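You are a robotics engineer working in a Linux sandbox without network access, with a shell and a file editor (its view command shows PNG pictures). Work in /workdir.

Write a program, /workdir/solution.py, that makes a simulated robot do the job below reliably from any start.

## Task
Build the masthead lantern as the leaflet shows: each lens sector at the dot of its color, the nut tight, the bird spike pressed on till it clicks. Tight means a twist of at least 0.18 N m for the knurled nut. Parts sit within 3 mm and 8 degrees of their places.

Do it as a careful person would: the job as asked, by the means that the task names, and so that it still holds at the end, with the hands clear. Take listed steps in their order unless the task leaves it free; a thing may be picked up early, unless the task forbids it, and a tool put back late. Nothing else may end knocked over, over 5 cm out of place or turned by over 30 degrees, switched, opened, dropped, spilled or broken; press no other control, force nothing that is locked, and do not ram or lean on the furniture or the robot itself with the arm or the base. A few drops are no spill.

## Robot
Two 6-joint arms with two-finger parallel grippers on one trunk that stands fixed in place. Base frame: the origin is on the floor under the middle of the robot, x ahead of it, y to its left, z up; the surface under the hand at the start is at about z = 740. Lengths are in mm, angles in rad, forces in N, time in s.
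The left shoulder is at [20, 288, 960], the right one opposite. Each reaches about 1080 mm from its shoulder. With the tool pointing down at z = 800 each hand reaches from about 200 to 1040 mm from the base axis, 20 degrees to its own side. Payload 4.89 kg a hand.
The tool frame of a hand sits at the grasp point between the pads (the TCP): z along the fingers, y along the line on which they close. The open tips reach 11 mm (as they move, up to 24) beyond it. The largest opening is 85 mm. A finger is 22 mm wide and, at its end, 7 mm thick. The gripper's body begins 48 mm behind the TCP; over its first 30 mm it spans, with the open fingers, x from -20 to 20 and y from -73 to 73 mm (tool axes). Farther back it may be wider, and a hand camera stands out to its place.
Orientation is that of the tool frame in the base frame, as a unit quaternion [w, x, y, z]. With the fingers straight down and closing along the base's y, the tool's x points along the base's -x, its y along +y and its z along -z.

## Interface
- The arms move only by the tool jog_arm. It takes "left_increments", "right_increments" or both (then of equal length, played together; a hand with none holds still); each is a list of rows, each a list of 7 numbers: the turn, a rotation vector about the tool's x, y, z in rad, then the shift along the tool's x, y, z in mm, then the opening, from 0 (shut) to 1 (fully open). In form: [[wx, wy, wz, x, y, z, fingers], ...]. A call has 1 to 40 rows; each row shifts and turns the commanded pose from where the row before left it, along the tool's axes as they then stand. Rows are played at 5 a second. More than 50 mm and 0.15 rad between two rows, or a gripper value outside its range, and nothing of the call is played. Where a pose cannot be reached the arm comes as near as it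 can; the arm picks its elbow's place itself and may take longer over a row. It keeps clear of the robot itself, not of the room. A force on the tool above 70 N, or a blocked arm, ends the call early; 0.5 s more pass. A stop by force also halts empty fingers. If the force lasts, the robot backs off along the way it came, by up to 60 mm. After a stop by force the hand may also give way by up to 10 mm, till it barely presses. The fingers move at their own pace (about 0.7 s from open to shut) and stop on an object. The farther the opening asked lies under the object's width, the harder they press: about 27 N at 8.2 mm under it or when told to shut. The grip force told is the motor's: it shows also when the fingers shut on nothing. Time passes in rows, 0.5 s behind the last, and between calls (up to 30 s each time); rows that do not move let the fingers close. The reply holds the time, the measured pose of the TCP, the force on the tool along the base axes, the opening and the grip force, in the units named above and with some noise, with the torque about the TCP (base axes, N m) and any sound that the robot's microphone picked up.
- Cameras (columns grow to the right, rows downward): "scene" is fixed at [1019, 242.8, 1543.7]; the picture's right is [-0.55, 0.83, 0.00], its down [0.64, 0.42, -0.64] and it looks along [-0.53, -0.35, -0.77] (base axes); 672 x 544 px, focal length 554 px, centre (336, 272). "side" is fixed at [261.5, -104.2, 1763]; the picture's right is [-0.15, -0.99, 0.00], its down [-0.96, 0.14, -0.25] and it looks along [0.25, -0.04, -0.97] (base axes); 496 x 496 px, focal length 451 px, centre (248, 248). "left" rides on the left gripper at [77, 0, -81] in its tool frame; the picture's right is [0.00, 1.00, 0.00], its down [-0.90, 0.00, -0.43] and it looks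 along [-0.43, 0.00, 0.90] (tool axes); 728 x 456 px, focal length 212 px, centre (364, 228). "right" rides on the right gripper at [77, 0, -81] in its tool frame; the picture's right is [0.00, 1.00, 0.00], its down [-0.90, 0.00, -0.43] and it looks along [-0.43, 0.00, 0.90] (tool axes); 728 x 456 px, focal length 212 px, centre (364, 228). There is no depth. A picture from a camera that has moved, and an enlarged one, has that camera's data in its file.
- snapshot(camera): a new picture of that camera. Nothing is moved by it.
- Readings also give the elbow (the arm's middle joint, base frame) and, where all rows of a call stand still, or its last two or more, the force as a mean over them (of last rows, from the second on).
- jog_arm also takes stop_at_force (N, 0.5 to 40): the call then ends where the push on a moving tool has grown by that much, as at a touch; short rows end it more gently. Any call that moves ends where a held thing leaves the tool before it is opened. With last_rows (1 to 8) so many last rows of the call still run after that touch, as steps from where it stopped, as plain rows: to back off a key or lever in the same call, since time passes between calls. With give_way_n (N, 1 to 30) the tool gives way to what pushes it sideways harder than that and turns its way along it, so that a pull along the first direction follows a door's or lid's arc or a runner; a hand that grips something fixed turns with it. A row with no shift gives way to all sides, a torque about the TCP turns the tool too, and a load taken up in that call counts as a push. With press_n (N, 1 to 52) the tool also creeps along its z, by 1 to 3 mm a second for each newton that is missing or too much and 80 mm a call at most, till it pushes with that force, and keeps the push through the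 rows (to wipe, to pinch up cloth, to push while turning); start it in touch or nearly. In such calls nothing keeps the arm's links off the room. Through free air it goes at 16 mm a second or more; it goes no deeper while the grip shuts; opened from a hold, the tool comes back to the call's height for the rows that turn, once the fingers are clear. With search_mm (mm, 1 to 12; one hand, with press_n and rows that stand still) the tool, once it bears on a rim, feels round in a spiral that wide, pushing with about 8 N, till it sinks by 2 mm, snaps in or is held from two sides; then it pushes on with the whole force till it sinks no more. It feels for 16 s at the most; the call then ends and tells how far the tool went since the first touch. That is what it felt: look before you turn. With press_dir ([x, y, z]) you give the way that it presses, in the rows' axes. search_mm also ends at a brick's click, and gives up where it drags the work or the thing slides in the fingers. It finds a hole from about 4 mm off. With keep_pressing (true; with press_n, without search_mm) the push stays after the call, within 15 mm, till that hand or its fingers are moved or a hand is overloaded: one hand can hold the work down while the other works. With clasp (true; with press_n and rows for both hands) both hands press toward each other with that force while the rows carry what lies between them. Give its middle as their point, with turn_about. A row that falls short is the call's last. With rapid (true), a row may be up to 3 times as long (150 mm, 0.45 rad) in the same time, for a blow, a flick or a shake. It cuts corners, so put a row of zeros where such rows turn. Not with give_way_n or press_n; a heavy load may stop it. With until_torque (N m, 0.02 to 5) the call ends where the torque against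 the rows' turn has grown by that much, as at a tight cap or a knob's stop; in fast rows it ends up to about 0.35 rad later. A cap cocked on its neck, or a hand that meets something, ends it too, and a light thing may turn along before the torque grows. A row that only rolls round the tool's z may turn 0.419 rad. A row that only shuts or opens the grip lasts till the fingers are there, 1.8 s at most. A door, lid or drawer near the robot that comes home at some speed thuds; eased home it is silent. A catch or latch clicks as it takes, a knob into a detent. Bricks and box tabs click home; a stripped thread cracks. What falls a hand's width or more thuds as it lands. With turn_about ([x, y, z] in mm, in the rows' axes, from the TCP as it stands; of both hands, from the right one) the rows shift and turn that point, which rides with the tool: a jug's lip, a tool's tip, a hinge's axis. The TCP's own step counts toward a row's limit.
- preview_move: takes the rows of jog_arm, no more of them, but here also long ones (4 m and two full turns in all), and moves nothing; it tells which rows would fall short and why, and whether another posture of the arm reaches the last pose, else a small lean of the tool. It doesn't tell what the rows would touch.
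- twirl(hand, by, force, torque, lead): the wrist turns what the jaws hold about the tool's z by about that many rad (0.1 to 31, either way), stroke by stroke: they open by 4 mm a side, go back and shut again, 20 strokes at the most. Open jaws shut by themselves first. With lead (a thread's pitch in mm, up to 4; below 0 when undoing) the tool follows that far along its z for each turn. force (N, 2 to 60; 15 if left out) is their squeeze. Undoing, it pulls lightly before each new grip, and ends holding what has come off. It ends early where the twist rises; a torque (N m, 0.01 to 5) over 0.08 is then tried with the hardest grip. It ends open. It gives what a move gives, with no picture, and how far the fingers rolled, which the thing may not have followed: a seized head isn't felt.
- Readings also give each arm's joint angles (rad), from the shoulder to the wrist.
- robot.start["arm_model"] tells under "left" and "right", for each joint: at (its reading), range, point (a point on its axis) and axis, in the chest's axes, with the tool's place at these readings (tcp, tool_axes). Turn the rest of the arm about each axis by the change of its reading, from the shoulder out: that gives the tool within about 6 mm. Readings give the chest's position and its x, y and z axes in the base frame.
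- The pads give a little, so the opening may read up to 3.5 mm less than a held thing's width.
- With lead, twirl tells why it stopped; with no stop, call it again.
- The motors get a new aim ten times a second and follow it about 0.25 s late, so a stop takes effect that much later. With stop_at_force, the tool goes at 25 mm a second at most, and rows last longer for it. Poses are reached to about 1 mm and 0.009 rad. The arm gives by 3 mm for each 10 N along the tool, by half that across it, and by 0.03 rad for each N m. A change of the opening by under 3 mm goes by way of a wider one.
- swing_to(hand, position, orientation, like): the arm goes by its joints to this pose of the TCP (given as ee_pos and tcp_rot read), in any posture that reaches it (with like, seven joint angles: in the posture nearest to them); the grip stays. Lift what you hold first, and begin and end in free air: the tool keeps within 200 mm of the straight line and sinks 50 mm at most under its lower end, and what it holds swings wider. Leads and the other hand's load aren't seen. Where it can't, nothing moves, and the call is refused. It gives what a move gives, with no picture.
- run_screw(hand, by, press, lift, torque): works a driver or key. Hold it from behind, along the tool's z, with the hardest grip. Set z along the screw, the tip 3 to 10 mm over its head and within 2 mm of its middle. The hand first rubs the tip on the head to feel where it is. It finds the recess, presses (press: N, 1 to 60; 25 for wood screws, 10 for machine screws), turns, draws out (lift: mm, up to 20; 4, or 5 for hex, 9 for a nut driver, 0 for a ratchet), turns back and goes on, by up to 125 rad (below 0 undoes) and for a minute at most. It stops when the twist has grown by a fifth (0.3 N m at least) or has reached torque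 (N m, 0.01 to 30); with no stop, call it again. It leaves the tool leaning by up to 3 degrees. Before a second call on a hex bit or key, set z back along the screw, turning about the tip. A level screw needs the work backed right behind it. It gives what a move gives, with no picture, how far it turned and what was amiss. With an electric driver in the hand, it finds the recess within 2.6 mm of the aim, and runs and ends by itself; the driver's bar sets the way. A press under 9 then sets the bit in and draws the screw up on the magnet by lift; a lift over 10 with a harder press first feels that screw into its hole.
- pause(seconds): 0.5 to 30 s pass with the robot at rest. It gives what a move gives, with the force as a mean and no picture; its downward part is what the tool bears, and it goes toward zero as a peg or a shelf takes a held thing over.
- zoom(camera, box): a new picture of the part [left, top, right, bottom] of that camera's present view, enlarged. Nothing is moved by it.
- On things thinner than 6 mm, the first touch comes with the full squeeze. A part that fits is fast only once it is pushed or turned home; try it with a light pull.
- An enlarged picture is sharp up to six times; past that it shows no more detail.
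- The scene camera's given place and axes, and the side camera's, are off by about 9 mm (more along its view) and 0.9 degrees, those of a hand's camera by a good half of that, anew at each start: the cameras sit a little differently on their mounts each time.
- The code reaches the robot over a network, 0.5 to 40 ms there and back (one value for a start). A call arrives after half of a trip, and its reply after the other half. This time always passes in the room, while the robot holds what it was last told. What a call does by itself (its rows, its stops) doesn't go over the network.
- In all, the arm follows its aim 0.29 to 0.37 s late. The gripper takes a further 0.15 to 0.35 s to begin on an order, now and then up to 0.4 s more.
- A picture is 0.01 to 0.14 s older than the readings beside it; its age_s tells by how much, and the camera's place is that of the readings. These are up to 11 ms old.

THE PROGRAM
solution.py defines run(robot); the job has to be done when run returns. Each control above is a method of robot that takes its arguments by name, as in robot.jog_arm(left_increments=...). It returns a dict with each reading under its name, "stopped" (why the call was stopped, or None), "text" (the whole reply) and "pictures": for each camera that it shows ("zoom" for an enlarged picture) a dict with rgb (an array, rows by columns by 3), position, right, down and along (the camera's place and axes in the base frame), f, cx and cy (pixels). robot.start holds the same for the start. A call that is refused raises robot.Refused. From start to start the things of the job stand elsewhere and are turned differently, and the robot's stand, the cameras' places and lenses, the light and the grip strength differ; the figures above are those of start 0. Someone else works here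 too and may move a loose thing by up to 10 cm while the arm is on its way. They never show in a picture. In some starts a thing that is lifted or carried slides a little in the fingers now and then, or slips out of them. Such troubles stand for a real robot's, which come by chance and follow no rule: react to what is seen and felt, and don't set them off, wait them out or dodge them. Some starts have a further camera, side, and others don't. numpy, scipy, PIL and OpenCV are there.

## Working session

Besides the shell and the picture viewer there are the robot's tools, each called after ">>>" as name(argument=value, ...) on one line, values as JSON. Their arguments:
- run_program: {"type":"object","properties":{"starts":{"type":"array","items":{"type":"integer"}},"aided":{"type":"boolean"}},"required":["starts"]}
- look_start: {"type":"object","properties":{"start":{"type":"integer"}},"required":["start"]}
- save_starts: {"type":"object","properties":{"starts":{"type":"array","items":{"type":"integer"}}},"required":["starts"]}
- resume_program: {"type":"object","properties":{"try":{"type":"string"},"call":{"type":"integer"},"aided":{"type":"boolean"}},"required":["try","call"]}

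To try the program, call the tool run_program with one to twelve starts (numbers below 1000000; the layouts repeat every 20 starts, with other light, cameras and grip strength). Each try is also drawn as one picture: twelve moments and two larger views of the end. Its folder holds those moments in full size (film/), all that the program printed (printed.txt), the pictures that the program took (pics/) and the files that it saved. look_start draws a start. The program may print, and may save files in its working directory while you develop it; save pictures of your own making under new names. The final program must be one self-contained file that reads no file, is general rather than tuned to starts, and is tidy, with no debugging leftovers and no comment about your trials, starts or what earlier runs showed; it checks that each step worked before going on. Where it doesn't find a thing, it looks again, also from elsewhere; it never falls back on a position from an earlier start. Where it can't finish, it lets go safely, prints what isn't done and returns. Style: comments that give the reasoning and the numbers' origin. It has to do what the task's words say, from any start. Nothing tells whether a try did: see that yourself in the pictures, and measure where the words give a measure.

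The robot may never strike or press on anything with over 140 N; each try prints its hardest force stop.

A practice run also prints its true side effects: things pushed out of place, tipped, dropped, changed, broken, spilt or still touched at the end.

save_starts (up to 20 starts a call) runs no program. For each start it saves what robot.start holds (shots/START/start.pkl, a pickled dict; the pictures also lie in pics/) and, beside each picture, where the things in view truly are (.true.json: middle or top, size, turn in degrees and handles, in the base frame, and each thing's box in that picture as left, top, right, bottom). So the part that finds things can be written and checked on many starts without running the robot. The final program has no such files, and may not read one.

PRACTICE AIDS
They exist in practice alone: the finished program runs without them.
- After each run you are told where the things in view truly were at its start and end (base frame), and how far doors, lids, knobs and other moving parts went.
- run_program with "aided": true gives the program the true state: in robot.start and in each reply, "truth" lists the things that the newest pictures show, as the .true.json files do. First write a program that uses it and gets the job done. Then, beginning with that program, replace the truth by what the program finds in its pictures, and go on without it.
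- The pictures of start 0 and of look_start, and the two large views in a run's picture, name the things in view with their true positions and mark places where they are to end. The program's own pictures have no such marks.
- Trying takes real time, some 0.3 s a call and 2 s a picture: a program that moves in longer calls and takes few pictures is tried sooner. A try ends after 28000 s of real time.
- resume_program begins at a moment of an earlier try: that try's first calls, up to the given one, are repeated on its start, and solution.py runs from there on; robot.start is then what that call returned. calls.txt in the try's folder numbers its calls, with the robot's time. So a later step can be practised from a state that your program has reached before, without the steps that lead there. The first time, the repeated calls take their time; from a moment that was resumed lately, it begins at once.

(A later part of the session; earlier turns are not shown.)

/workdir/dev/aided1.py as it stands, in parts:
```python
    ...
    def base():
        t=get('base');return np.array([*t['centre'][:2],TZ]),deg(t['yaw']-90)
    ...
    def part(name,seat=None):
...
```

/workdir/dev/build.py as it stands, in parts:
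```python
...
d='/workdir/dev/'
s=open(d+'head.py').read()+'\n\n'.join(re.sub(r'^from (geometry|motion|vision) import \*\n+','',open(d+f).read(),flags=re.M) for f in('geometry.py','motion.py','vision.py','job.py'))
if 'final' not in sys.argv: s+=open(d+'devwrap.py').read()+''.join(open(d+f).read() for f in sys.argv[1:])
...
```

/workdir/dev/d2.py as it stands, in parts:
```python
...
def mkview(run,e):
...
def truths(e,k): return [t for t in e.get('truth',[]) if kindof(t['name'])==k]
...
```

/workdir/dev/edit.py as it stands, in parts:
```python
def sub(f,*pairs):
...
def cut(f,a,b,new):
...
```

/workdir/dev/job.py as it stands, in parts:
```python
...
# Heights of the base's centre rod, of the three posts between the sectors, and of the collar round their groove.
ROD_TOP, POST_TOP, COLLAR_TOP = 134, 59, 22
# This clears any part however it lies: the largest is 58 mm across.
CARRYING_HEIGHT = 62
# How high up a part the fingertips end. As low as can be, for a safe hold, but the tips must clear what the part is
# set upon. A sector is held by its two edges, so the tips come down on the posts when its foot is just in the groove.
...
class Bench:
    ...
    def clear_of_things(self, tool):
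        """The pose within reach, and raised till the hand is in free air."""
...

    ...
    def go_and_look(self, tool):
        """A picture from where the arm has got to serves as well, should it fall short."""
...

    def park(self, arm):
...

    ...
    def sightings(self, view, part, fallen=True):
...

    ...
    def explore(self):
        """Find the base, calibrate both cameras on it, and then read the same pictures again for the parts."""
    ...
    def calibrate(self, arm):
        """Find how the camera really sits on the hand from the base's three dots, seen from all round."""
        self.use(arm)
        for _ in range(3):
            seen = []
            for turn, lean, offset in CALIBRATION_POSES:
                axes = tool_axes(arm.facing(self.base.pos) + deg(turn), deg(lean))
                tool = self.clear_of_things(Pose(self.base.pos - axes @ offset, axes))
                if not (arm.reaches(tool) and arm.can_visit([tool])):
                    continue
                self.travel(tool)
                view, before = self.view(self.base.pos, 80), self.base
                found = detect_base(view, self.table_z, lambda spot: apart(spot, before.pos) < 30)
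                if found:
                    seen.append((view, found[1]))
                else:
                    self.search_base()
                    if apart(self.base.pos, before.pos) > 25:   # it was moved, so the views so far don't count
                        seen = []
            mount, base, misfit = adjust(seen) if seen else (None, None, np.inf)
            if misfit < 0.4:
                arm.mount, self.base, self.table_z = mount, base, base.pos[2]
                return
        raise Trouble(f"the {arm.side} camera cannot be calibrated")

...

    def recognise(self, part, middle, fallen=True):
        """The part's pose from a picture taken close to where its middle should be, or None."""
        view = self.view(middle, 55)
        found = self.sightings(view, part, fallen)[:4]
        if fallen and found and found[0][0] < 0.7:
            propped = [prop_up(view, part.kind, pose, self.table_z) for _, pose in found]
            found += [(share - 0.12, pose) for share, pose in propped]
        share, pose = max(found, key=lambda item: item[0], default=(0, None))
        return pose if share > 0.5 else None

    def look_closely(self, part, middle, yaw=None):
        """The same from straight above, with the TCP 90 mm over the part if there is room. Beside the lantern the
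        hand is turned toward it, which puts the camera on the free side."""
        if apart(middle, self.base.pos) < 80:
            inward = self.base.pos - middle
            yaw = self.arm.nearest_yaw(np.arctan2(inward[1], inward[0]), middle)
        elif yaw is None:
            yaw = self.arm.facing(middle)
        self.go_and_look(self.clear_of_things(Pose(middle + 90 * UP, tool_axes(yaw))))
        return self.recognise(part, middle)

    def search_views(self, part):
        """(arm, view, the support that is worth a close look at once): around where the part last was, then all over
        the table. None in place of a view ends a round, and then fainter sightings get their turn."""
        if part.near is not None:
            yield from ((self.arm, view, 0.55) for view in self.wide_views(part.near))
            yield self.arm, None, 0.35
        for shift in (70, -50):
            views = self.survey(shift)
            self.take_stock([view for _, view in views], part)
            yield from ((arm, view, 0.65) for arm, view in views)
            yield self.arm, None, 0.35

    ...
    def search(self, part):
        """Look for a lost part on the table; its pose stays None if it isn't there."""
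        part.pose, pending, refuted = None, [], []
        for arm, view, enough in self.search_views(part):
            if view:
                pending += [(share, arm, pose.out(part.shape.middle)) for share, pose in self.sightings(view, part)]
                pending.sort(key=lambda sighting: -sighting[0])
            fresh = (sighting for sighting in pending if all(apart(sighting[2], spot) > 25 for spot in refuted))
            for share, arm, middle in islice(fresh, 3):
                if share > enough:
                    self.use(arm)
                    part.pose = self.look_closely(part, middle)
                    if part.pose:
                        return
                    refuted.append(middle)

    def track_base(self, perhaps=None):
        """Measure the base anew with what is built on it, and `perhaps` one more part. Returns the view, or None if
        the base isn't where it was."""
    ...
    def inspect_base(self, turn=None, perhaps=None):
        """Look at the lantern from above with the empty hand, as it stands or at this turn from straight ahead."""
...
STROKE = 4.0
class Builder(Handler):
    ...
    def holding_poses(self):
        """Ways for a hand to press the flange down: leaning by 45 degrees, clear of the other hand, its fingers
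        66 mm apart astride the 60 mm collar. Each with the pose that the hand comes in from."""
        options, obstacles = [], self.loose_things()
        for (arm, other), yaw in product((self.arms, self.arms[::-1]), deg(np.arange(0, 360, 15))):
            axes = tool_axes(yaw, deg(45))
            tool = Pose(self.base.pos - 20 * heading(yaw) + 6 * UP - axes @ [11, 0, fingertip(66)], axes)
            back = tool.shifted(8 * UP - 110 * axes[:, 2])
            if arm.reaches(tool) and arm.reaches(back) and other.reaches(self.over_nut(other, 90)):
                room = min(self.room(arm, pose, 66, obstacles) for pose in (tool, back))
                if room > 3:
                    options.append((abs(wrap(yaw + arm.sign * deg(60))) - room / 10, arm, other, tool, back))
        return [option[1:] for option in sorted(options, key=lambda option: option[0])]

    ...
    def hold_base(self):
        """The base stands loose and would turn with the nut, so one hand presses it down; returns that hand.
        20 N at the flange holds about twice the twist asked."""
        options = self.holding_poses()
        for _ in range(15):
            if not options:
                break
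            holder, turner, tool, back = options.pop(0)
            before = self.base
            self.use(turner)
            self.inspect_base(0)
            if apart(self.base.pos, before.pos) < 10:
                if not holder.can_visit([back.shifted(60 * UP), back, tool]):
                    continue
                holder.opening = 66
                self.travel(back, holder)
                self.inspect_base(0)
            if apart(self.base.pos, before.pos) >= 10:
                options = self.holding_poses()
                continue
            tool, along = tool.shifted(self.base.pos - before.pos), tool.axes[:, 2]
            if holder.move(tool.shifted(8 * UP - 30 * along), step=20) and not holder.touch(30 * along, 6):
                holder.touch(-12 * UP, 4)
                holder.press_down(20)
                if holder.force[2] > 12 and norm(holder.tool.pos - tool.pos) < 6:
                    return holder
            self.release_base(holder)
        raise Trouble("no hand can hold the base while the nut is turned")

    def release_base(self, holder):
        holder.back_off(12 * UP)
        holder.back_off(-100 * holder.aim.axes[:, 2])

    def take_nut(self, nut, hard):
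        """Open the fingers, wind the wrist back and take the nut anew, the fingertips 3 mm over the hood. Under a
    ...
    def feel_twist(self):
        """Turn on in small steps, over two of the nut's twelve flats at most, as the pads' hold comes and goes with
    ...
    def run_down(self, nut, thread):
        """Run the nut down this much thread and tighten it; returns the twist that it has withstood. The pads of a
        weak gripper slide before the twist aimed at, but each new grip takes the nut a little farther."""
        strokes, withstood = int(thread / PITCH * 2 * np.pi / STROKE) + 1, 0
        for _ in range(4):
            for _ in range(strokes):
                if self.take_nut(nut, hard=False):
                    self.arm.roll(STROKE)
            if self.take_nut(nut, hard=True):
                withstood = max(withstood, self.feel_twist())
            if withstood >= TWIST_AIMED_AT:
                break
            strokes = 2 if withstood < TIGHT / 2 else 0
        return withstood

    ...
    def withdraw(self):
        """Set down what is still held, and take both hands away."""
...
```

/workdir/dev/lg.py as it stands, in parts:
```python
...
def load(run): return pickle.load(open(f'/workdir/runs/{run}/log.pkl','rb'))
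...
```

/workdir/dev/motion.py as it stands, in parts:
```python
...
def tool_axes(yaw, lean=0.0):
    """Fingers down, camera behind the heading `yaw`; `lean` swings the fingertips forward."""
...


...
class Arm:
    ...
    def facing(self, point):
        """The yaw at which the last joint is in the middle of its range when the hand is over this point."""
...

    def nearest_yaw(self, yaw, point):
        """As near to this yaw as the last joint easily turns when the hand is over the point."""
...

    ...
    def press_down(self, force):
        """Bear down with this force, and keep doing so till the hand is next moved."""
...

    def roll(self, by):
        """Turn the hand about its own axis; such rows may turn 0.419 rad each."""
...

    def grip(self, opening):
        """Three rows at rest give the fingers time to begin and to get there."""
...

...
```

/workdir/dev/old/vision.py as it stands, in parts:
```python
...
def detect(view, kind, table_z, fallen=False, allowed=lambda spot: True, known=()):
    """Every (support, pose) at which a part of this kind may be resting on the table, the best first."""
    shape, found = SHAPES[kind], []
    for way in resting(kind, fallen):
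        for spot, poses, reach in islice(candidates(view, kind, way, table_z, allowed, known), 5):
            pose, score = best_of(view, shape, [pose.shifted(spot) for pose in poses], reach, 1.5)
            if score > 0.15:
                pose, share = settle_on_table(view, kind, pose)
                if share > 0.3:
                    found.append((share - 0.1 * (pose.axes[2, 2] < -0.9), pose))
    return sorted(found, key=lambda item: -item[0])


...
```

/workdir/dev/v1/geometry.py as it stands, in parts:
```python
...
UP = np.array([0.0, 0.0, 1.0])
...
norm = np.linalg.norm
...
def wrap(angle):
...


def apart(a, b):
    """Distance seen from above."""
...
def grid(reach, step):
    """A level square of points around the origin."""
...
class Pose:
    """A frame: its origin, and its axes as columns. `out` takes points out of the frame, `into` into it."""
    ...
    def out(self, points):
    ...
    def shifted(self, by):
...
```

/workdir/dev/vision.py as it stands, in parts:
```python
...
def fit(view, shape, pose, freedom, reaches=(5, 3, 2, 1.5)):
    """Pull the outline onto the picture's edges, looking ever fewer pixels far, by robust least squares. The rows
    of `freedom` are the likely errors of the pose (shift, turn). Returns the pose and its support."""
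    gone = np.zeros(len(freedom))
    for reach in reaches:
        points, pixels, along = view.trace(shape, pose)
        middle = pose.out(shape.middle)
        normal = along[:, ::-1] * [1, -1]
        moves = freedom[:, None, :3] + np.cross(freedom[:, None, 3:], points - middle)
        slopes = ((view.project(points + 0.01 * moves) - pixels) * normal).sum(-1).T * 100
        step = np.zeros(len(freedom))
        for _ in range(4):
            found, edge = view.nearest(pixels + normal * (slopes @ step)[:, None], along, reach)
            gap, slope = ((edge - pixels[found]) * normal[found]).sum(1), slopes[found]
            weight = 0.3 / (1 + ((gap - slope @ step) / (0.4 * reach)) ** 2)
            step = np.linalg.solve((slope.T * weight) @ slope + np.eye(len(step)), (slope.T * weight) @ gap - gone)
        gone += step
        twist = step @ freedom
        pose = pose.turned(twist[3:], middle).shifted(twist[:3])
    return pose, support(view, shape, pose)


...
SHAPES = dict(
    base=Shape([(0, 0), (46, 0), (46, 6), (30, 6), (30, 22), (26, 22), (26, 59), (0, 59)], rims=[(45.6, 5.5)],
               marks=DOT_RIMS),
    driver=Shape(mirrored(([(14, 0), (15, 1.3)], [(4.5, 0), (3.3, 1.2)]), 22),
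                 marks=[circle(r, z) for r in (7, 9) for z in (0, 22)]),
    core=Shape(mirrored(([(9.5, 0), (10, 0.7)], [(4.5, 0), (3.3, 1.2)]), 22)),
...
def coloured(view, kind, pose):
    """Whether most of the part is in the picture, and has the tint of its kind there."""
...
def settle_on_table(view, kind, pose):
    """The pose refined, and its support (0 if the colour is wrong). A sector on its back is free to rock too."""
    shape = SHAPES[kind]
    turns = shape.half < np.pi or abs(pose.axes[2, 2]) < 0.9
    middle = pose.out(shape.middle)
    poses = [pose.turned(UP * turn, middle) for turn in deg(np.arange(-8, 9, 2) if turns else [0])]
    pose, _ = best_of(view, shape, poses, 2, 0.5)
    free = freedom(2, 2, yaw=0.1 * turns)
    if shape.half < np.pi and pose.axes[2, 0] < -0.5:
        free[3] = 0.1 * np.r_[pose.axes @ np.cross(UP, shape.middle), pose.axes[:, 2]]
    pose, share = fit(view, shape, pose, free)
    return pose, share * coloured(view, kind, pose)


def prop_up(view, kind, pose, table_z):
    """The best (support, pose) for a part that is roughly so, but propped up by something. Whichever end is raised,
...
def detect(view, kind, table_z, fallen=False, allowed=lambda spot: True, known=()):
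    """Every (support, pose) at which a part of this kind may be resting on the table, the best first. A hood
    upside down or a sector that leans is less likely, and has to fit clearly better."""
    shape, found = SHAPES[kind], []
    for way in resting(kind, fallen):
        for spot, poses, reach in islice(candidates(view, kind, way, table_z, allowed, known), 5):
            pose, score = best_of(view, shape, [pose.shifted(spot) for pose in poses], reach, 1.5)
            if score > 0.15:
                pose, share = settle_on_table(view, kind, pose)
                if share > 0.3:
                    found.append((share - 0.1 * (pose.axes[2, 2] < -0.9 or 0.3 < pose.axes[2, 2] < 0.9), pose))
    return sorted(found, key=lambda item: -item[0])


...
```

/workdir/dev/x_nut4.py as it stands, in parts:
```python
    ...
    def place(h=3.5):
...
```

View /workdir/v/a.png

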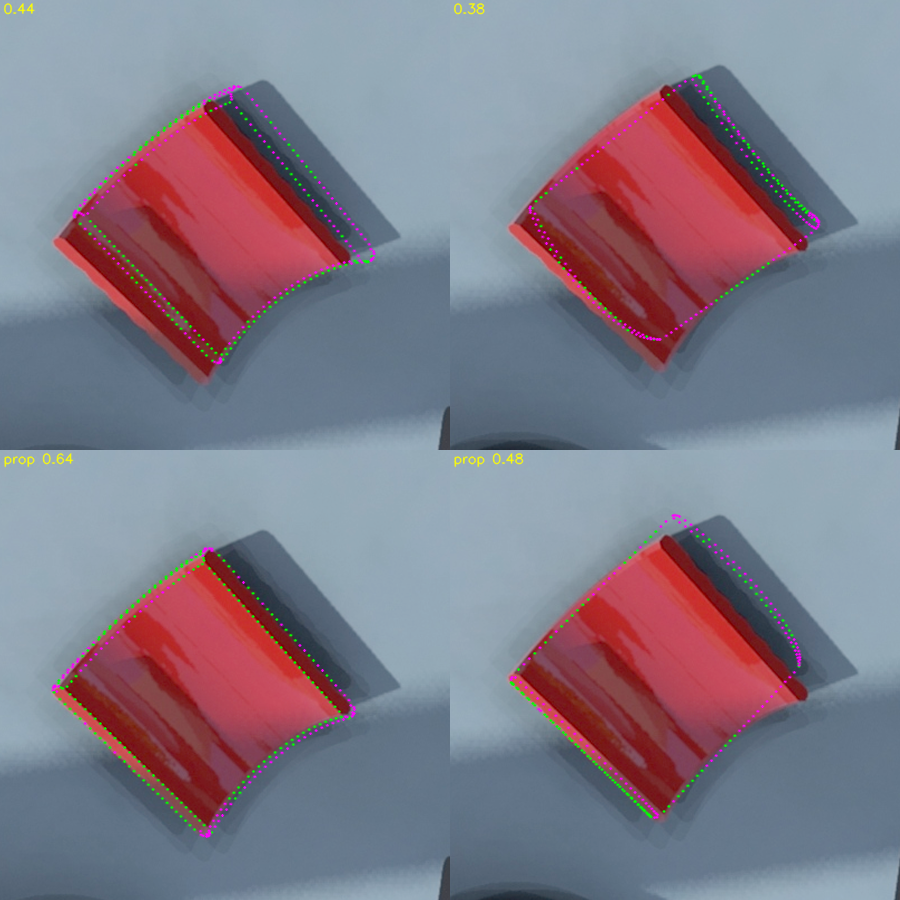

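```bash
cd /workdir/dev; mkdir -p v2a; cp *.py v2a/; cat > e50.py <<'EOF'
from edit import *
sub('vision.py',
('''    """The pose refined, and its support (0 if the colour is wrong). A sector on its back is free to rock too."""''',
'''    """The support (0 if the colour is wrong) and the pose refined. A sector on its back is free to rock too. A hood
    upside down or a sector that leans is less likely, and has to fit clearly better."""'''),
('''    return pose, share * coloured(view, kind, pose)


def prop_up''','''    unlikely = pose.axes[2, 2] < -0.9 or 0.3 < pose.axes[2, 2] < 0.9
    return (share - 0.1 * unlikely) * coloured(view, kind, pose), pose


def prop_up'''),
('''resting on the table, the best first. A hood
    upside down or a sector that leans is less likely, and has to fit clearly better."""''','''resting on the table, the best first."""'''),
('''                pose, share = settle_on_table(view, kind, pose)
                if share > 0.3:
                    found.append((share - 0.1 * (pose.axes[2, 2] < -0.9 or 0.3 < pose.axes[2, 2] < 0.9), pose))
    return sorted(found, key=lambda item: -item[0])''','''                found.append(settle_on_table(view, kind, pose))
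    return sorted((item for item in found if item[0] > 0.25), key=lambda item: -item[0])'''))
cut('job.py','    def recognise(','    def search_views(','''    def recognise(self, part, middle, fallen=True):
        """The part's pose from a picture taken close to where its middle should be, or None. An outline that fits
        poorly may have caught on the part's shadow, a few mm beside it, or the part may be propped up."""
        view = self.view(middle, 55)
        found = self.sightings(view, part, fallen)[:4]
        if found and found[0][0] < 0.7:
            found = [max((settle_on_table(view, part.kind, pose.shifted(by)) for by in grid(4, 4)),
                         key=lambda item: item[0]) for _, pose in found] + found
            if fallen and max(share for share, _ in found) < 0.7:
                propped = [prop_up(view, part.kind, pose, self.table_z) for _, pose in found[:len(found) // 2]]
                found += [(share - 0.12, pose) for share, pose in propped]
        share, pose = max(found, key=lambda item: item[0], default=(0, None))
        return pose if share > 0.5 else None

    def look_closely(self, part, middle, yaw=None):
        """The same from straight above, with the TCP 90 mm over the part if there is room, and if that shows
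        nothing, from higher up and another side. Beside the lantern the hand is turned toward it, which puts the
        camera on the free side."""
        if apart(middle, self.base.pos) < 80:
            inward = self.base.pos - middle
            yaw = self.arm.nearest_yaw(np.arctan2(inward[1], inward[0]), middle)
        elif yaw is None:
            yaw = self.arm.facing(middle)
        for height, turn in ((90, 0), (130, np.copysign(0.8, wrap(self.arm.facing(middle) - yaw)))):
            self.go_and_look(self.clear_of_things(Pose(middle + height * UP, tool_axes(yaw + turn))))
            pose = self.recognise(part, middle)
            if pose:
                return pose
        return None

''')
sub('job.py',
('''                    refuted.append(middle)
''','''                    refuted.append(middle)
            if not view:                # a new round gives every spot a new chance
                pending, refuted = [], []
'''),
('''        """Ways for a hand to press the flange down: leaning by 45 degrees, clear of the other hand, its fingers
        66 mm apart astride the 60 mm collar. Each with the pose that the hand comes in from."""''',
'''        """Ways for a hand to hold the base: leaning by 45 degrees, clear of the other hand, its fingertips on the
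        flange and 66 mm apart astride the collar. Each with the pose that the hand comes in from."""'''),
('''        """The base stands loose and would turn with the nut, so one hand presses it down; returns that hand.
        20 N at the flange holds about twice the twist asked."""''',
'''        """The base stands loose and would turn with the nut, so one hand grips its collar and presses it down;
        returns that hand. 20 N at the flange alone hold about twice the twist asked."""'''),
('''                holder.press_down(20)
                if holder.force[2] > 12 and norm(holder.tool.pos - tool.pos) < 6:
                    return holder
''','''                holder.grip(COLLAR_WIDTH - 7)
                holder.press_down(20)
                if holder.force[2] > 12 and abs(holder.width - COLLAR_WIDTH) < 4 and norm(holder.tool.pos - tool.pos) < 5:
                    return holder
'''),
('''    def release_base(self, holder):
''','''    def release_base(self, holder):
        holder.grip(66)
'''),
('''ROD_TOP, POST_TOP, COLLAR_TOP = 134, 59, 22
''','''ROD_TOP, POST_TOP, COLLAR_TOP = 134, 59, 22
# The 60 mm collar as the pads feel it, a little behind its widest place.
COLLAR_WIDTH = 58
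'''),
('''                if self.take_nut(nut, hard=False):
                    self.arm.roll(STROKE)
            if self.take_nut(nut, hard=True):
                withstood = max(withstood, self.feel_twist())
''','''                if not self.take_nut(nut, hard=False):
                    return withstood
                self.arm.roll(STROKE)
            if not self.take_nut(nut, hard=True):
                return withstood
            withstood = max(withstood, self.feel_twist())
'''),
('''        weak gripper slide before the twist aimed at, but each new grip takes the nut a little farther."""''',
'''        weak gripper slide before the twist aimed at, but each new grip takes the nut a little farther. A grip that
        misses the nut ends it, as the lantern then has to be looked at again."""'''),
('''        for _ in range(3):
            holder = self.hold_base()''','''        for _ in range(4):
            holder = self.hold_base()'''))
EOF
python e50.py; grep -n "def grid" -A6 geometry.py; cat > t19b.py <<'EOF'
from d2 import *
import time
def rec(run,f,kind):
    L=load(run);e=[e for e in L if 'pic' in e and e['pic']['file']==f][0];v=mkview(run,e);t=time.time()
    found=detect(v,kind,740,True)[:4];a=found[0][0]
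    f2=[max((settle_on_table(v,kind,p.shifted(by)) for by in grid(4,4)),key=lambda i:i[0]) for _,p in found]
    print(run,f,round(a,2),[(round(s,2),p.out(SHAPES[kind].middle).round(1),round(p.axes[2,0],2)) for s,p in f2],truths(e,kind)[0]['centre'],round(time.time()-t,1))
rec('041_start19','i045.jpg','red')
EOF
python t19b.py
for s in 2034 3 6 8; do python lg.py 041_start$s 0 9999 'take_nu/grip' | awk '{print $NF}' | tr '\n' ' '; echo; done
cat > x_hold.py <<'EOF'

def experiment(R, B):
    B.explore()
    plain = B.holding_poses
    for k, side in enumerate(('left', 'right', 'left')):
        opts = [o for o in plain() if o[0].side == side][2 * (k // 2):]
        B.holding_poses = lambda: opts[:2]
        try:
            h = B.hold_base()
            builtins.print(side, h.width, h.squeeze, h.force, (h.tool.pos - B.base.pos).round(1))
            B.track_base()
            B.release_base(h); B.park(h)
        except Trouble as e: builtins.print(side, 'Trouble', e, len(opts))
    B.inspect_base(0)
    B.withdraw()
EOF
python build.py x_hold.py
```

```text
55:def grid(reach, step):
56-    """A level square of points around the origin."""
57-    ticks = np.arange(-int(reach / step), int(reach / step) + 1) * step
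58-    return np.array(list(product(ticks, ticks, [0.0])))
59-
60-
61-class Pose:
041_start19 i045.jpg 0.44 [(np.float64(0.5), array([453.2, 114.3, 746.2]), np.float64(-1.0)), (np.float64(0.39), array([452.2, 115.9, 746.2]), np.float64(1.0)), (np.float64(0.71), array([454.7, 114. , 746.4]), np.float64(-0.99)), (np.float64(0.52), array([448.9, 114.7, 746.5]), np.float64(-0.98))] [455.0, 114.0, 746.0] 1.6
w36.4 w25.0 w36.5 w25.9 w35.9 w25.6 w35.8 w25.5 w35.7 w26.2 w36.2 w25.2 w35.5 w26.0 w36.0 w25.7 w36.0 w25.4 w35.7 w26.0 w35.9 w25.7 
w36.0 w25.2 w36.4 w26.1 w35.5 w25.7 w35.6 w25.8 w36.5 w25.9 w36.2 w25.6 w36.7 w25.5 w35.9 w26.1 w36.3 w25.4 w36.2 w26.0 w36.1 w25.6 
w36.2 w26.1 w35.4 w25.3 w36.2 w26.0 w36.0 w25.5 w36.0 w25.4 w35.6 w25.8 w36.0 w25.7 w36.5 w26.2 w36.1 w25.5 w36.9 w25.8 w36.0 w25.1 
w36.3 w25.8 w36.0 w25.2 w36.5 w25.9 w36.1 w25.9 w35.9 w25.4 w35.7 w25.8 w36.1 w25.8 w36.2 w25.7 w35.8 w26.2 w36.5 w25.6 w35.5 w26.1 
1941 lines
```

>>> run_program(starts=[58,3,6,19,47,51], aided=true)

```text
start 58: the program ran to its end; ended at 268 s after 148 calls; force stops 0; side effects: none; picture: runs/042_start58/film.png
truly, at the start (base frame, mm): lantern base middle [515.0, 174.0, 807.0], turned 147.0 degrees; red lens sector middle [315.0, -47.0, 762.0], turned -62.0 degrees; green lens sector middle [248.0, 18.0, 762.0], turned 73.0 degrees; white lens sector middle [294.0, -147.0, 762.0], turned 156.0 degrees; driver module middle [298.0, 266.0, 751.0], turned -91.0 degrees; lamp core middle [460.0, 334.0, 751.0], turned 171.0 degrees; lamp core middle [323.0, 18.0, 751.0], turned 81.0 degrees; middle deck middle [348.0, 398.0, 749.0], turned -147.0 degrees; anchor light lens middle [409.0, -68.0, 756.0], turned 125.0 degrees; lantern hood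 middle [390.0, 119.0, 747.0], turned -91.0 degrees; knurled nut middle [468.0, 5.0, 746.0], turned -44.0 degrees; bird spike middle [582.0, -176.0, 766.0], turned -143.0 degrees; leaflet middle [761.0, 54.0, 873.0], turned -86.0 degrees
truly, at the end (base frame, mm): lantern base middle [514.0, 174.0, 807.0], turned 147.0 degrees; red lens sector middle [315.0, -47.0, 762.0], turned -62.0 degrees; green lens sector middle [248.0, 18.0, 762.0], turned 73.0 degrees; white lens sector middle [294.0, -147.0, 762.0], turned 156.0 degrees; driver module middle [298.0, 266.0, 751.0], turned -91.0 degrees; lamp core middle [460.0, 334.0, 751.0], turned 171.0 degrees; lamp core middle [323.0, 18.0, 751.0], turned 81.0 degrees; middle deck middle [348.0, 398.0, 749.0], turned -147.0 degrees; anchor light lens middle [409.0, -68.0, 756.0], turned 125.0 degrees; lantern hood middle [390.0, 119.0, 747.0], turned -91.0 degrees; knurled nut middle [468.0, 5.0, 746.0], turned -44.0 degrees; bird spike middle [582.0, -176.0, 766.0], turned -143.0 degrees
left 58.1 38.3 [-3.6  3.6 22.8] [ 0.1 25.8 27.6]
right 57.6 39.9 [-5.3 -2.9 20. ] [-12.8 -22.6  27.5]
left 57.8 39.7 [-2.9  3.  18.7] [12.  21.3 27.7]
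t 268 cpu 22 pics 44

start 3: the program ran to its end; ended at 243 s after 137 calls; force stops 1, the hardest at 94 N; side effects: none; picture: runs/042_start3/film.png
truly, at the start (base frame, mm): lantern base middle [571.0, 155.0, 807.0], turned 177.0 degrees; red lens sector middle [570.0, 253.0, 762.0], turned -36.0 degrees; green lens sector middle [457.0, -98.0, 762.0], turned -164.0 degrees; white lens sector middle [470.0, -167.0, 762.0], turned -127.0 degrees; driver module middle [728.0, 54.0, 751.0], turned -116.0 degrees; lamp core middle [411.0, 250.0, 751.0], turned 25.0 degrees; lamp core middle [623.0, -179.0, 751.0], turned 179.0 degrees; middle deck middle [456.0, 371.0, 749.0], turned 4.0 degrees; anchor light lens middle [565.0, -27.0, 756.0], turned 171.0 degrees; lantern hood middle [437.0, 170.0, 747.0], turned 97.0 degrees; knurled nut middle [530.0, 60.0, 746.0], turned 21.0 degrees; bird spike middle [752.0, -119.0, 766.0], turned -117.0 degrees; leaflet middle [880.0, -26.0, 873.0], turned -89.0 degrees
truly, at the end (base frame, mm): lantern base middle [572.0, 154.0, 807.0], turned 177.0 degrees; red lens sector middle [570.0, 253.0, 762.0], turned -36.0 degrees; green lens sector middle [457.0, -98.0, 762.0], turned -164.0 degrees; white lens sector middle [470.0, -167.0, 762.0], turned -127.0 degrees; driver module middle [728.0, 54.0, 751.0], turned -116.0 degrees; lamp core middle [411.0, 250.0, 751.0], turned 25.0 degrees; lamp core middle [623.0, -179.0, 751.0], turned 179.0 degrees; middle deck middle [456.0, 371.0, 749.0], turned 4.0 degrees; anchor light lens middle [565.0, -27.0, 756.0], turned 171.0 degrees; lantern hood middle [437.0, 170.0, 747.0], turned 97.0 degrees; knurled nut middle [530.0, 60.0, 746.0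], turned 21.0 degrees; bird spike middle [752.0, -119.0, 766.0], turned -117.0 degrees
left Trouble the left arm cannot get to [482. 104. 852.] 10
right 58.0 42.6 [-5.4 -2.6 21. ] [-11.3 -21.3  26.8]
left 56.8 41.6 [-3.5  2.9 18.9] [ 1.  26.3 27.1]
t 243 cpu 19 pics 42

start 6: the program ran to its end; ended at 274 s after 152 calls; force stops 0; side effects: none; picture: runs/042_start6/film.png
truly, at the start (base frame, mm): lantern base middle [285.0, 187.0, 807.0], turned -145.0 degrees; red lens sector middle [480.0, 213.0, 762.0], turned 24.0 degrees; green lens sector middle [447.0, -95.0, 762.0], turned -114.0 degrees; white lens sector middle [397.0, -158.0, 762.0], turned 32.0 degrees; driver module middle [414.0, 14.0, 751.0], turned 12.0 degrees; lamp core middle [499.0, 295.0, 751.0], turned -1.0 degrees; lamp core middle [309.0, 89.0, 751.0], turned 28.0 degrees; middle deck middle [343.0, 365.0, 749.0], turned 114.0 degrees; anchor light lens middle [354.0, -50.0, 756.0], turned -100.0 degrees; lantern hood middle [575.0, 185.0, 747.0], turned 155.0 degrees; knurled nut middle [530.0, 58.0, 746.0], turned -138.0 degrees; bird spike middle [484.0, -139.0, 766.0], turned 58.0 degrees; leaflet middle [798.0, 205.0, 873.0], turned -93.0 degrees
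truly, at the end (base frame, mm): lantern base middle [356.0, 135.0, 807.0], turned -142.0 degrees; red lens sector middle [480.0, 213.0, 762.0], turned 24.0 degrees; green lens sector middle [447.0, -95.0, 762.0], turned -114.0 degrees; white lens sector middle [397.0, -158.0, 762.0], turned 32.0 degrees; driver module middle [414.0, 14.0, 751.0], turned 12.0 degrees; lamp core middle [499.0, 295.0, 751.0], turned -1.0 degrees; lamp core middle [309.0, 89.0, 751.0], turned 28.0 degrees; middle deck middle [343.0, 365.0, 749.0], turned 114.0 degrees; anchor light lens middle [354.0, -50.0, 756.0], turned -100.0 degrees; lantern hood middle [575.0, 185.0, 747.0], turned 155.0 degrees; knurled nut middle [530.0, 58.0, 746.0], turned -138.0 degrees; bird spike middle [484.0, -139.0, 766.0], turned 58.0 degrees
left 58.3 36.0 [ 1.5  0.4 13.5] [17.1 17.8 27.3]
right 58.1 36.1 [-0.9 -1.6 15.9] [-11.3 -20.2  27.5]
left Trouble no hand can hold the base while the nut is turned 8
t 274 cpu 16 pics 44

start 19: the program ran to its end; ended at 274 s after 149 calls; force stops 0; side effects: none; picture: runs/042_start19/film.png
truly, at the start (base frame, mm): lantern base middle [669.0, -20.0, 807.0], turned 124.0 degrees; red lens sector middle [454.0, 101.0, 762.0], turned 106.0 degrees; green lens sector middle [453.0, -207.0, 762.0], turned 88.0 degrees; white lens sector middle [542.0, -385.0, 762.0], turned -19.0 degrees; driver module middle [512.0, 272.0, 751.0], turned 100.0 degrees; lamp core middle [567.0, 57.0, 751.0], turned 150.0 degrees; lamp core middle [543.0, -26.0, 751.0], turned 79.0 degrees; middle deck middle [462.0, -75.0, 749.0], turned -128.0 degrees; anchor light lens middle [555.0, -257.0, 756.0], turned -27.0 degrees; lantern hood middle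 [541.0, 147.0, 747.0], turned -134.0 degrees; knurled nut middle [582.0, -145.0, 746.0], turned -153.0 degrees; bird spike middle [640.0, -136.0, 766.0], turned -76.0 degrees
truly, at the end (base frame, mm): lantern base middle [668.0, -19.0, 807.0], turned 124.0 degrees; red lens sector middle [454.0, 101.0, 762.0], turned 106.0 degrees; green lens sector middle [453.0, -207.0, 762.0], turned 88.0 degrees; white lens sector middle [542.0, -385.0, 762.0], turned -19.0 degrees; driver module middle [512.0, 272.0, 751.0], turned 100.0 degrees; lamp core middle [567.0, 57.0, 751.0], turned 150.0 degrees; lamp core middle [543.0, -26.0, 751.0], turned 79.0 degrees; middle deck middle [462.0, -75.0, 749.0], turned -128.0 degrees; anchor light lens middle [555.0, -257.0, 756.0], turned -27.0 degrees; lantern hood middle [541.0, 147.0, 747.0], turned -134.0 degrees; knurled nut middle [582.0, -145.0, 746.0], turned -153.0 degrees; bird spike middle [640.0, -136.0, 766.0], turned -76.0 degrees
left 58.0 20.7 [-4.3  3.  18.6] [-12.3  20.3  27.2]
right 57.6 20.4 [-5.3 -2.1 18.6] [-22.4 -11.4  26.9]
left 58.9 21.2 [-2.2  2.7 20.8] [-0.1 24.  26.9]
t 274 cpu 21 pics 44

start 47: the program ran to its end; ended at 274 s after 148 calls; force stops 0; side effects: none; picture: runs/042_start47/film.png
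truly, at the start (base frame, mm): lantern base middle [484.0, -179.0, 807.0], turned 33.0 degrees; red lens sector middle [405.0, 5.0, 762.0], turned 81.0 degrees; green lens sector middle [357.0, -140.0, 762.0], turned 16.0 degrees; white lens sector middle [464.0, -335.0, 762.0], turned 177.0 degrees; driver module middle [412.0, -77.0, 751.0], turned -65.0 degrees; lamp core middle [339.0, -83.0, 751.0], turned 153.0 degrees; lamp core middle [339.0, -189.0, 751.0], turned -88.0 degrees; middle deck middle [501.0, 14.0, 749.0], turned 146.0 degrees; anchor light lens middle [521.0, -348.0, 756.0], turned -97.0 degrees; lantern hood middle [425.0, 124.0, 747.0], turned 95.0 degrees; knurled nut middle [600.0, -285.0, 746.0], turned 125.0 degrees; bird spike middle [594.0, -349.0, 766.0], turned 26.0 degrees; leaflet middle [831.0, -178.0, 873.0], turned -95.0 degrees
truly, at the end (base frame, mm): lantern base middle [485.0, -180.0, 807.0], turned 32.0 degrees; red lens sector middle [405.0, 5.0, 762.0], turned 81.0 degrees; green lens sector middle [357.0, -140.0, 762.0], turned 16.0 degrees; white lens sector middle [464.0, -335.0, 762.0], turned 177.0 degrees; driver module middle [412.0, -77.0, 751.0], turned -65.0 degrees; lamp core middle [339.0, -83.0, 751.0], turned 153.0 degrees; lamp core middle [339.0, -189.0, 751.0], turned -88.0 degrees; middle deck middle [501.0, 14.0, 749.0], turned 146.0 degrees; anchor light lens middle [521.0, -348.0, 756.0], turned -97.0 degrees; lantern hood middle [425.0, 124.0, 747.0], turned 95.0 degrees; knurled nut middle [600.0, -285.0, 746.0], turned 125.0 degrees; bird spike middle [594.0, -349.0, 766.0], turned 26.0 degrees
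left 56.9 15.2 [-5.4  6.6 20.8] [15.8 21.8 27.3]
right 57.4 17.5 [-3.1 -0.3 18.2] [-12.8 -21.8  27.4]
left 58.8 21.9 [-4.7  3.9 21.5] [-16.7  17.2  27.1]
t 274 cpu 20 pics 44

start 51: the program ran to its end; ended at 277 s after 152 calls; force stops 0; side effects: none; picture: runs/042_start51/film.png
truly, at the start (base frame, mm): lantern base middle [526.0, -40.0, 807.0], turned 167.0 degrees; red lens sector middle [506.0, 196.0, 762.0], turned 22.0 degrees; green lens sector middle [465.0, -185.0, 762.0], turned -20.0 degrees; white lens sector middle [383.0, -353.0, 762.0], turned -2.0 degrees; driver module middle [680.0, 10.0, 751.0], turned 73.0 degrees; lamp core middle [410.0, -75.0, 751.0], turned 151.0 degrees; lamp core middle [358.0, -208.0, 751.0], turned 90.0 degrees; middle deck middle [454.0, 275.0, 749.0], turned -34.0 degrees; anchor light lens middle [542.0, -213.0, 756.0], turned 15.0 degrees; lantern hood middle [654.0, 212.0, 747.0], turned -43.0 degrees; knurled nut middle [679.0, -65.0, 746.0], turned 131.0 degrees; bird spike middle [769.0, -190.0, 766.0], turned -99.0 degrees; leaflet middle [842.0, 76.0, 873.0], turned -82.0 degrees
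truly, at the end (base frame, mm): lantern base middle [542.0, -106.0, 807.0], turned 165.0 degrees; red lens sector middle [506.0, 196.0, 762.0], turned 22.0 degrees; green lens sector middle [465.0, -185.0, 762.0], turned -20.0 degrees; white lens sector middle [383.0, -353.0, 762.0], turned -2.0 degrees; driver module middle [680.0, 10.0, 751.0], turned 73.0 degrees; lamp core middle [410.0, -75.0, 751.0], turned 151.0 degrees; lamp core middle [358.0, -208.0, 751.0], turned 90.0 degrees; middle deck middle [454.0, 275.0, 749.0], turned -34.0 degrees; anchor light lens middle [542.0, -213.0, 756.0], turned 15.0 degrees; lantern hood middle [654.0, 212.0, 747.0], turned -43.0 degrees; knurled nut middle [679.0, -65.0, 746.0], turned 131.0 degrees; bird spike middle [769.0, -190.0, 766.0], turned -99.0 degrees
left 57.7 25.9 [ 0.3  4.4 21. ] [-14.2  20.2  27. ]
right 57.1 25.2 [-2.1 -1.6 17.1] [ 11.  -23.3  27.5]
left 57.8 32.5 [-0.4  4.5 19.9] [-6.9 23.3 26.9]
t 277 cpu 21 pics 45
```

```bash
cd /workdir/dev; python lg.py 042_start3 135 175 '' | cut -c1-330; echo; python lg.py 042_start6 200 280 '' base| cut -c1-400; python - <<'EOF'
from d2 import *
L=load('042_start3')
for e in L:
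    if 'limit' in (e.get('stopped') or ''):
        print({k:v for k,v in e.items() if k not in('truth',)})
EOF
```

```text
143.6 :go_and_/travel r [567.9,152.7,946.1] F[0.8,0.1,-0.8] w85.1 
143.6 :inspect/track_b i035.jpg 
143.6 :hold_ba/inspect #track_base True [570.1 154.6 740.4] y87.3 zz1.00
143.6 :hold_ba/can_vis every row is in reach
148.2 :hold_ba/travel l [545.7,238.3,943.3] F[2.0,1.1,-1.1] w66.4 stops so far: 1,the hardest at 94 N | row 18 : passed its limit at 94 N (the readings are from after the stop) (hand on the othe
155.2 :park/travel r [673.4,-534.8,1244.3] F[-0.1,-0.2,-0.5] w85.1 stops so far: 1,the hardest at 94 N
156.9 :park/travel r [660.2,-520.6,1271.5] F[-0.4,0.0,-0.4] w85.1 stops so far: 1,the hardest at 94 N
160.4 :go_and_/travel l [568.2,154.7,944.0] F[0.7,0.3,-0.2] w85.4 stops so far: 1,the hardest at 94 N
160.4 :inspect/track_b i036.jpg 
160.4 :hold_ba/inspect #track_base True [570.2 154.7 740.4] y87.4 zz1.00
160.4 :hold_ba/can_vis every row is in reach
167.4 :hold_ba/travel r [518.8,66.4,855.4] F[-0.6,0.1,0.8] w65.9 stops so far: 1,the hardest at 94 N
168.8 :go_and_/travel l [570.0,155.5,945.3] F[-0.4,-0.3,0.4] w85.4 stops so far: 1,the hardest at 94 N
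168.8 :inspect/track_b i037.jpg 
168.8 :hold_ba/inspect #track_base True [570.3 154.7 740.4] y87.4 zz1.00
170.8 :hold_ba r [550.1,115.2,795.5] F[0.3,0.8,-0.5] w65.9 stops so far: 1,the hardest at 94 N
172.9 :hold_ba/touch r [559.7,134.1,772.7] F[0.4,-0.3,-0.4] w65.9 stops so far: 1,the hardest at 94 N
174.2 :hold_ba/touch r [559.9,134.2,765.9] F[-0.2,0.5,1.5] w65.9 stops so far: 1,the hardest at 94 N | row 4 : 

200.2 :release/back_of r [273.9,168.2,768.6] F[-0.2,0.6,-0.6] w69.4 row 3 : the held thing left the tool [285.0,187.0,807.0] y-145.0 t0
202.0 :release/back_of r [273.9,167.8,777.9] F[0.0,-0.5,0.8] w66.7 [285.0,187.0,807.0] y-145.0 t0
204.8 :release/back_of r [237.7,105.9,846.9] F[0.0,0.2,0.1] w66.7 [285.0,187.0,807.0] y-145.0 t0
212.0 :park/travel r [662.8,-517.9,1270.6] F[0.5,-0.2,-0.4] w66.7 [285.0,187.0,807.0] y-145.0 t0
217.4 :park/travel l [663.2,520.5,1268.7] F[0.1,-0.1,-0.4] w84.8 [355.0,136.0,807.0] y-142.0 t0
225.2 :go_and_/travel r [283.1,186.6,945.1] F[0.0,-0.2,0.8] w85.3 [355.0,136.0,807.0] y-142.0 t0
225.2 :inspect/track_b i038.jpg [355.0,136.0,807.0] y-142.0 t0
225.2 :hold_ba/inspect #track_base False [285.1 187.9 739.9] y125.0 zz1.00
228.3 :go_and_/travel r [305.7,188.5,1028.5] F[-1.2,0.8,0.2] w85.3 [355.0,136.0,807.0] y-142.0 t0
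228.3 :wide_vi/look_fr i039.jpg [355.0,136.0,807.0] y-142.0 t0
228.3 :inspect/search_ #detect_base 0.84 [353.4 136.8 743.6] y127.2 zz1.00
231.3 :go_and_/travel r [353.0,138.0,944.7] F[0.6,0.3,-0.2] w85.3 [355.0,136.0,807.0] y-142.0 t0
231.3 :inspect/track_b i040.jpg [355.0,136.0,807.0] y-142.0 t0
231.3 :hold_ba/inspect #track_base True [355.2 135.9 739.9] y127.7 zz1.00
232.9 :go_and_/travel r [354.9,137.3,944.7] F[0.1,0.2,-0.6] w85.3 [355.0,136.0,807.0] y-142.0 t0
232.9 :inspect/track_b i041.jpg [355.0,136.0,807.0] y-142.0 t0
232.9 :hold_ba/inspect #track_base True [355.4 136. 739.9] y127.6 zz1.00
232.9 :hold_ba/can_vis left hand would fall short: row 6 (row 6: the arm would meet the robot's body; short by 51.0 mm and 0.0 rad; no clear posture reac [355.0,136.0,807.0] y-142.0 t0
234.6 :go_and_/travel r [355.4,137.2,944.1] F[0.5,-0.3,0.9] w85.3 [355.0,136.0,807.0] y-142.0 t0
234.6 :inspect/track_b i042.jpg [355.0,136.0,807.0] y-142.0 t0
234.6 :hold_ba/inspect #track_base True [355.5 135.9 739.9] y127.7 zz1.00
234.6 :hold_ba/can_vis every row is in reach [355.0,136.0,807.0] y-142.0 t0
241.3 :hold_ba/travel l [374.4,236.2,852.4] F[0.0,0.1,-0.6] w66.1 [355.0,136.0,807.0] y-142.0 t0
242.8 :go_and_/travel r [355.5,137.2,944.1] F[0.1,-0.3,0.2] w85.3 [355.0,136.0,807.0] y-142.0 t0
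242.8 :inspect/track_b i043.jpg [355.0,136.0,807.0] y-142.0 t0
242.8 :hold_ba/inspect #track_base True [355.5 135.9 739.9] y127.7 zz1.00
244.9 :hold_ba l [324.0,210.3,794.9] F[0.6,-0.2,-0.7] w66.1 [355.0,136.0,807.0] y-142.0 t0
247.0 :hold_ba/touch l [306.1,200.4,773.7] F[-0.1,-0.6,0.3] w66.1 [355.0,136.0,807.0] y-142.0 t0
248.4 :hold_ba/touch l [306.2,200.4,765.8] F[0.3,-0.6,0.4] w66.1 row 4 : [355.0,136.0,807.0] y-142.0 t0
250.1 :hold_ba/grip l [306.2,200.4,765.8] F[0.0,-0.3,0.0] w51.1 [355.0,136.0,807.0] y-142.0 t0
252.4 :hold_ba/press_d l [306.5,200.3,762.2] F[-1.5,-0.3,21.0] w51.3 [355.0,136.0,807.0] y-142.0 t0
254.2 :release/grip l [306.0,200.1,759.7] F[-1.2,0.0,7.3] w66.2 [356.0,135.0,807.0] y-143.0 t0
255.5 :release/back_of l [306.5,200.0,769.4] F[-0.4,-0.4,0.7] w65.5 [356.0,135.0,807.0] y-142.0 t0
258.2 :release/back_of l [367.7,235.4,840.4] F[-0.5,0.1,0.0] w65.5 [356.0,135.0,807.0] y-142.0 t0
259.8 :go_and_/travel r [355.5,137.2,944.1] F[0.2,-0.1,0.4] w85.3 [356.0,135.0,807.0] y-142.0 t0
259.8 :inspect/track_b i044.jpg [356.0,135.0,807.0] y-142.0 t0
259.8 :inspect #track_base True [356.5 134.9 739.9] y127.7 zz1.00
266.7 :park/travel r [666.2,-519.4,1265.4] F[0.9,-0.2,0.0] w85.3 [356.0,135.0,807.0] y-142.0 t0
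268.2 :park/travel r [659.4,-519.0,1269.9] F[-0.3,-0.1,-0.2] w85.3 [356.0,135.0,807.0] y-142.0 t0
274.3 :park/travel l [659.1,521.4,1270.0] F[0.0,0.1,-0.5] w65.5 [356.0,135.0,807.0] y-142.0 t0
{'stopped': 'stopped in row 18 (right hand): the force on the tool passed its limit at 94 N (the readings are from after the stop) (hand on the other arm); the commanded pose is now the measured one', 't': 148.2, 'left_ee_pos': [545.7, 238.3, 943.3], 'left_tcp_rot': [0.234, -0.217, 0.947, -0.026], 'left_force': [2.0, 1.1, -1.1], 'left_torque': [-0.06, 0.09, -0.01], 'left_width': 66.4, 'left_finger_force': 0.0, 'left_joint angles': [0.155, 0.059, 0.0, 2.271, 2.791, 1.693, 0.576], 'left_elbow': [83.4, 410.6, 1384.7], 'right_ee_pos': [558.4, 132.1, 917.1], 'right_tcp_rot': [0.025, -0.358, 0.933, -0.004], 'right_force': [0.5, -0.4, -0.6], 'right_torque': [0.05, 0.1, -0.01], 'right_width': 85.1, 'right_finger_force': 0.0, 'right_joint angles': [0.665, 0.648, 0.0, 1.299, 1.991, 1.595, -0.068], 'right_elbow': [257.1, -256.5, 1297.7], "left joints allow a turn about the tool's z of": [3.491, -2.443], 'chest position': [1.3, -0.3, 960.1], 'chest axes': [[1.0, -0.0003, -0.0014], [0.0003, 1.0, 0.0002], [0.0014, -0.0002, 1.0]], 'stops so far': '1, the hardest at 94 N', 'stopped in row 18 (right hand)': 'the force on the tool passed its limit at 94 N (the readings are from after the stop) (hand on the other arm); the commanded pose is now the measured one', 'msg': "left joints allow a turn about the tool's z of: [3.491, -2.443] | stops so far: 1, the hardest at 94 N | stopped in row 18 (right hand): the force on the tool passed its limit at 94 N (the readings are from after the stop) (hand on the other arm); the commanded pose is now the measured one", 'call': 'jog_arm', 'args': {'left_increments':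 25}, 'tag': ':hold_base/travel'}
```

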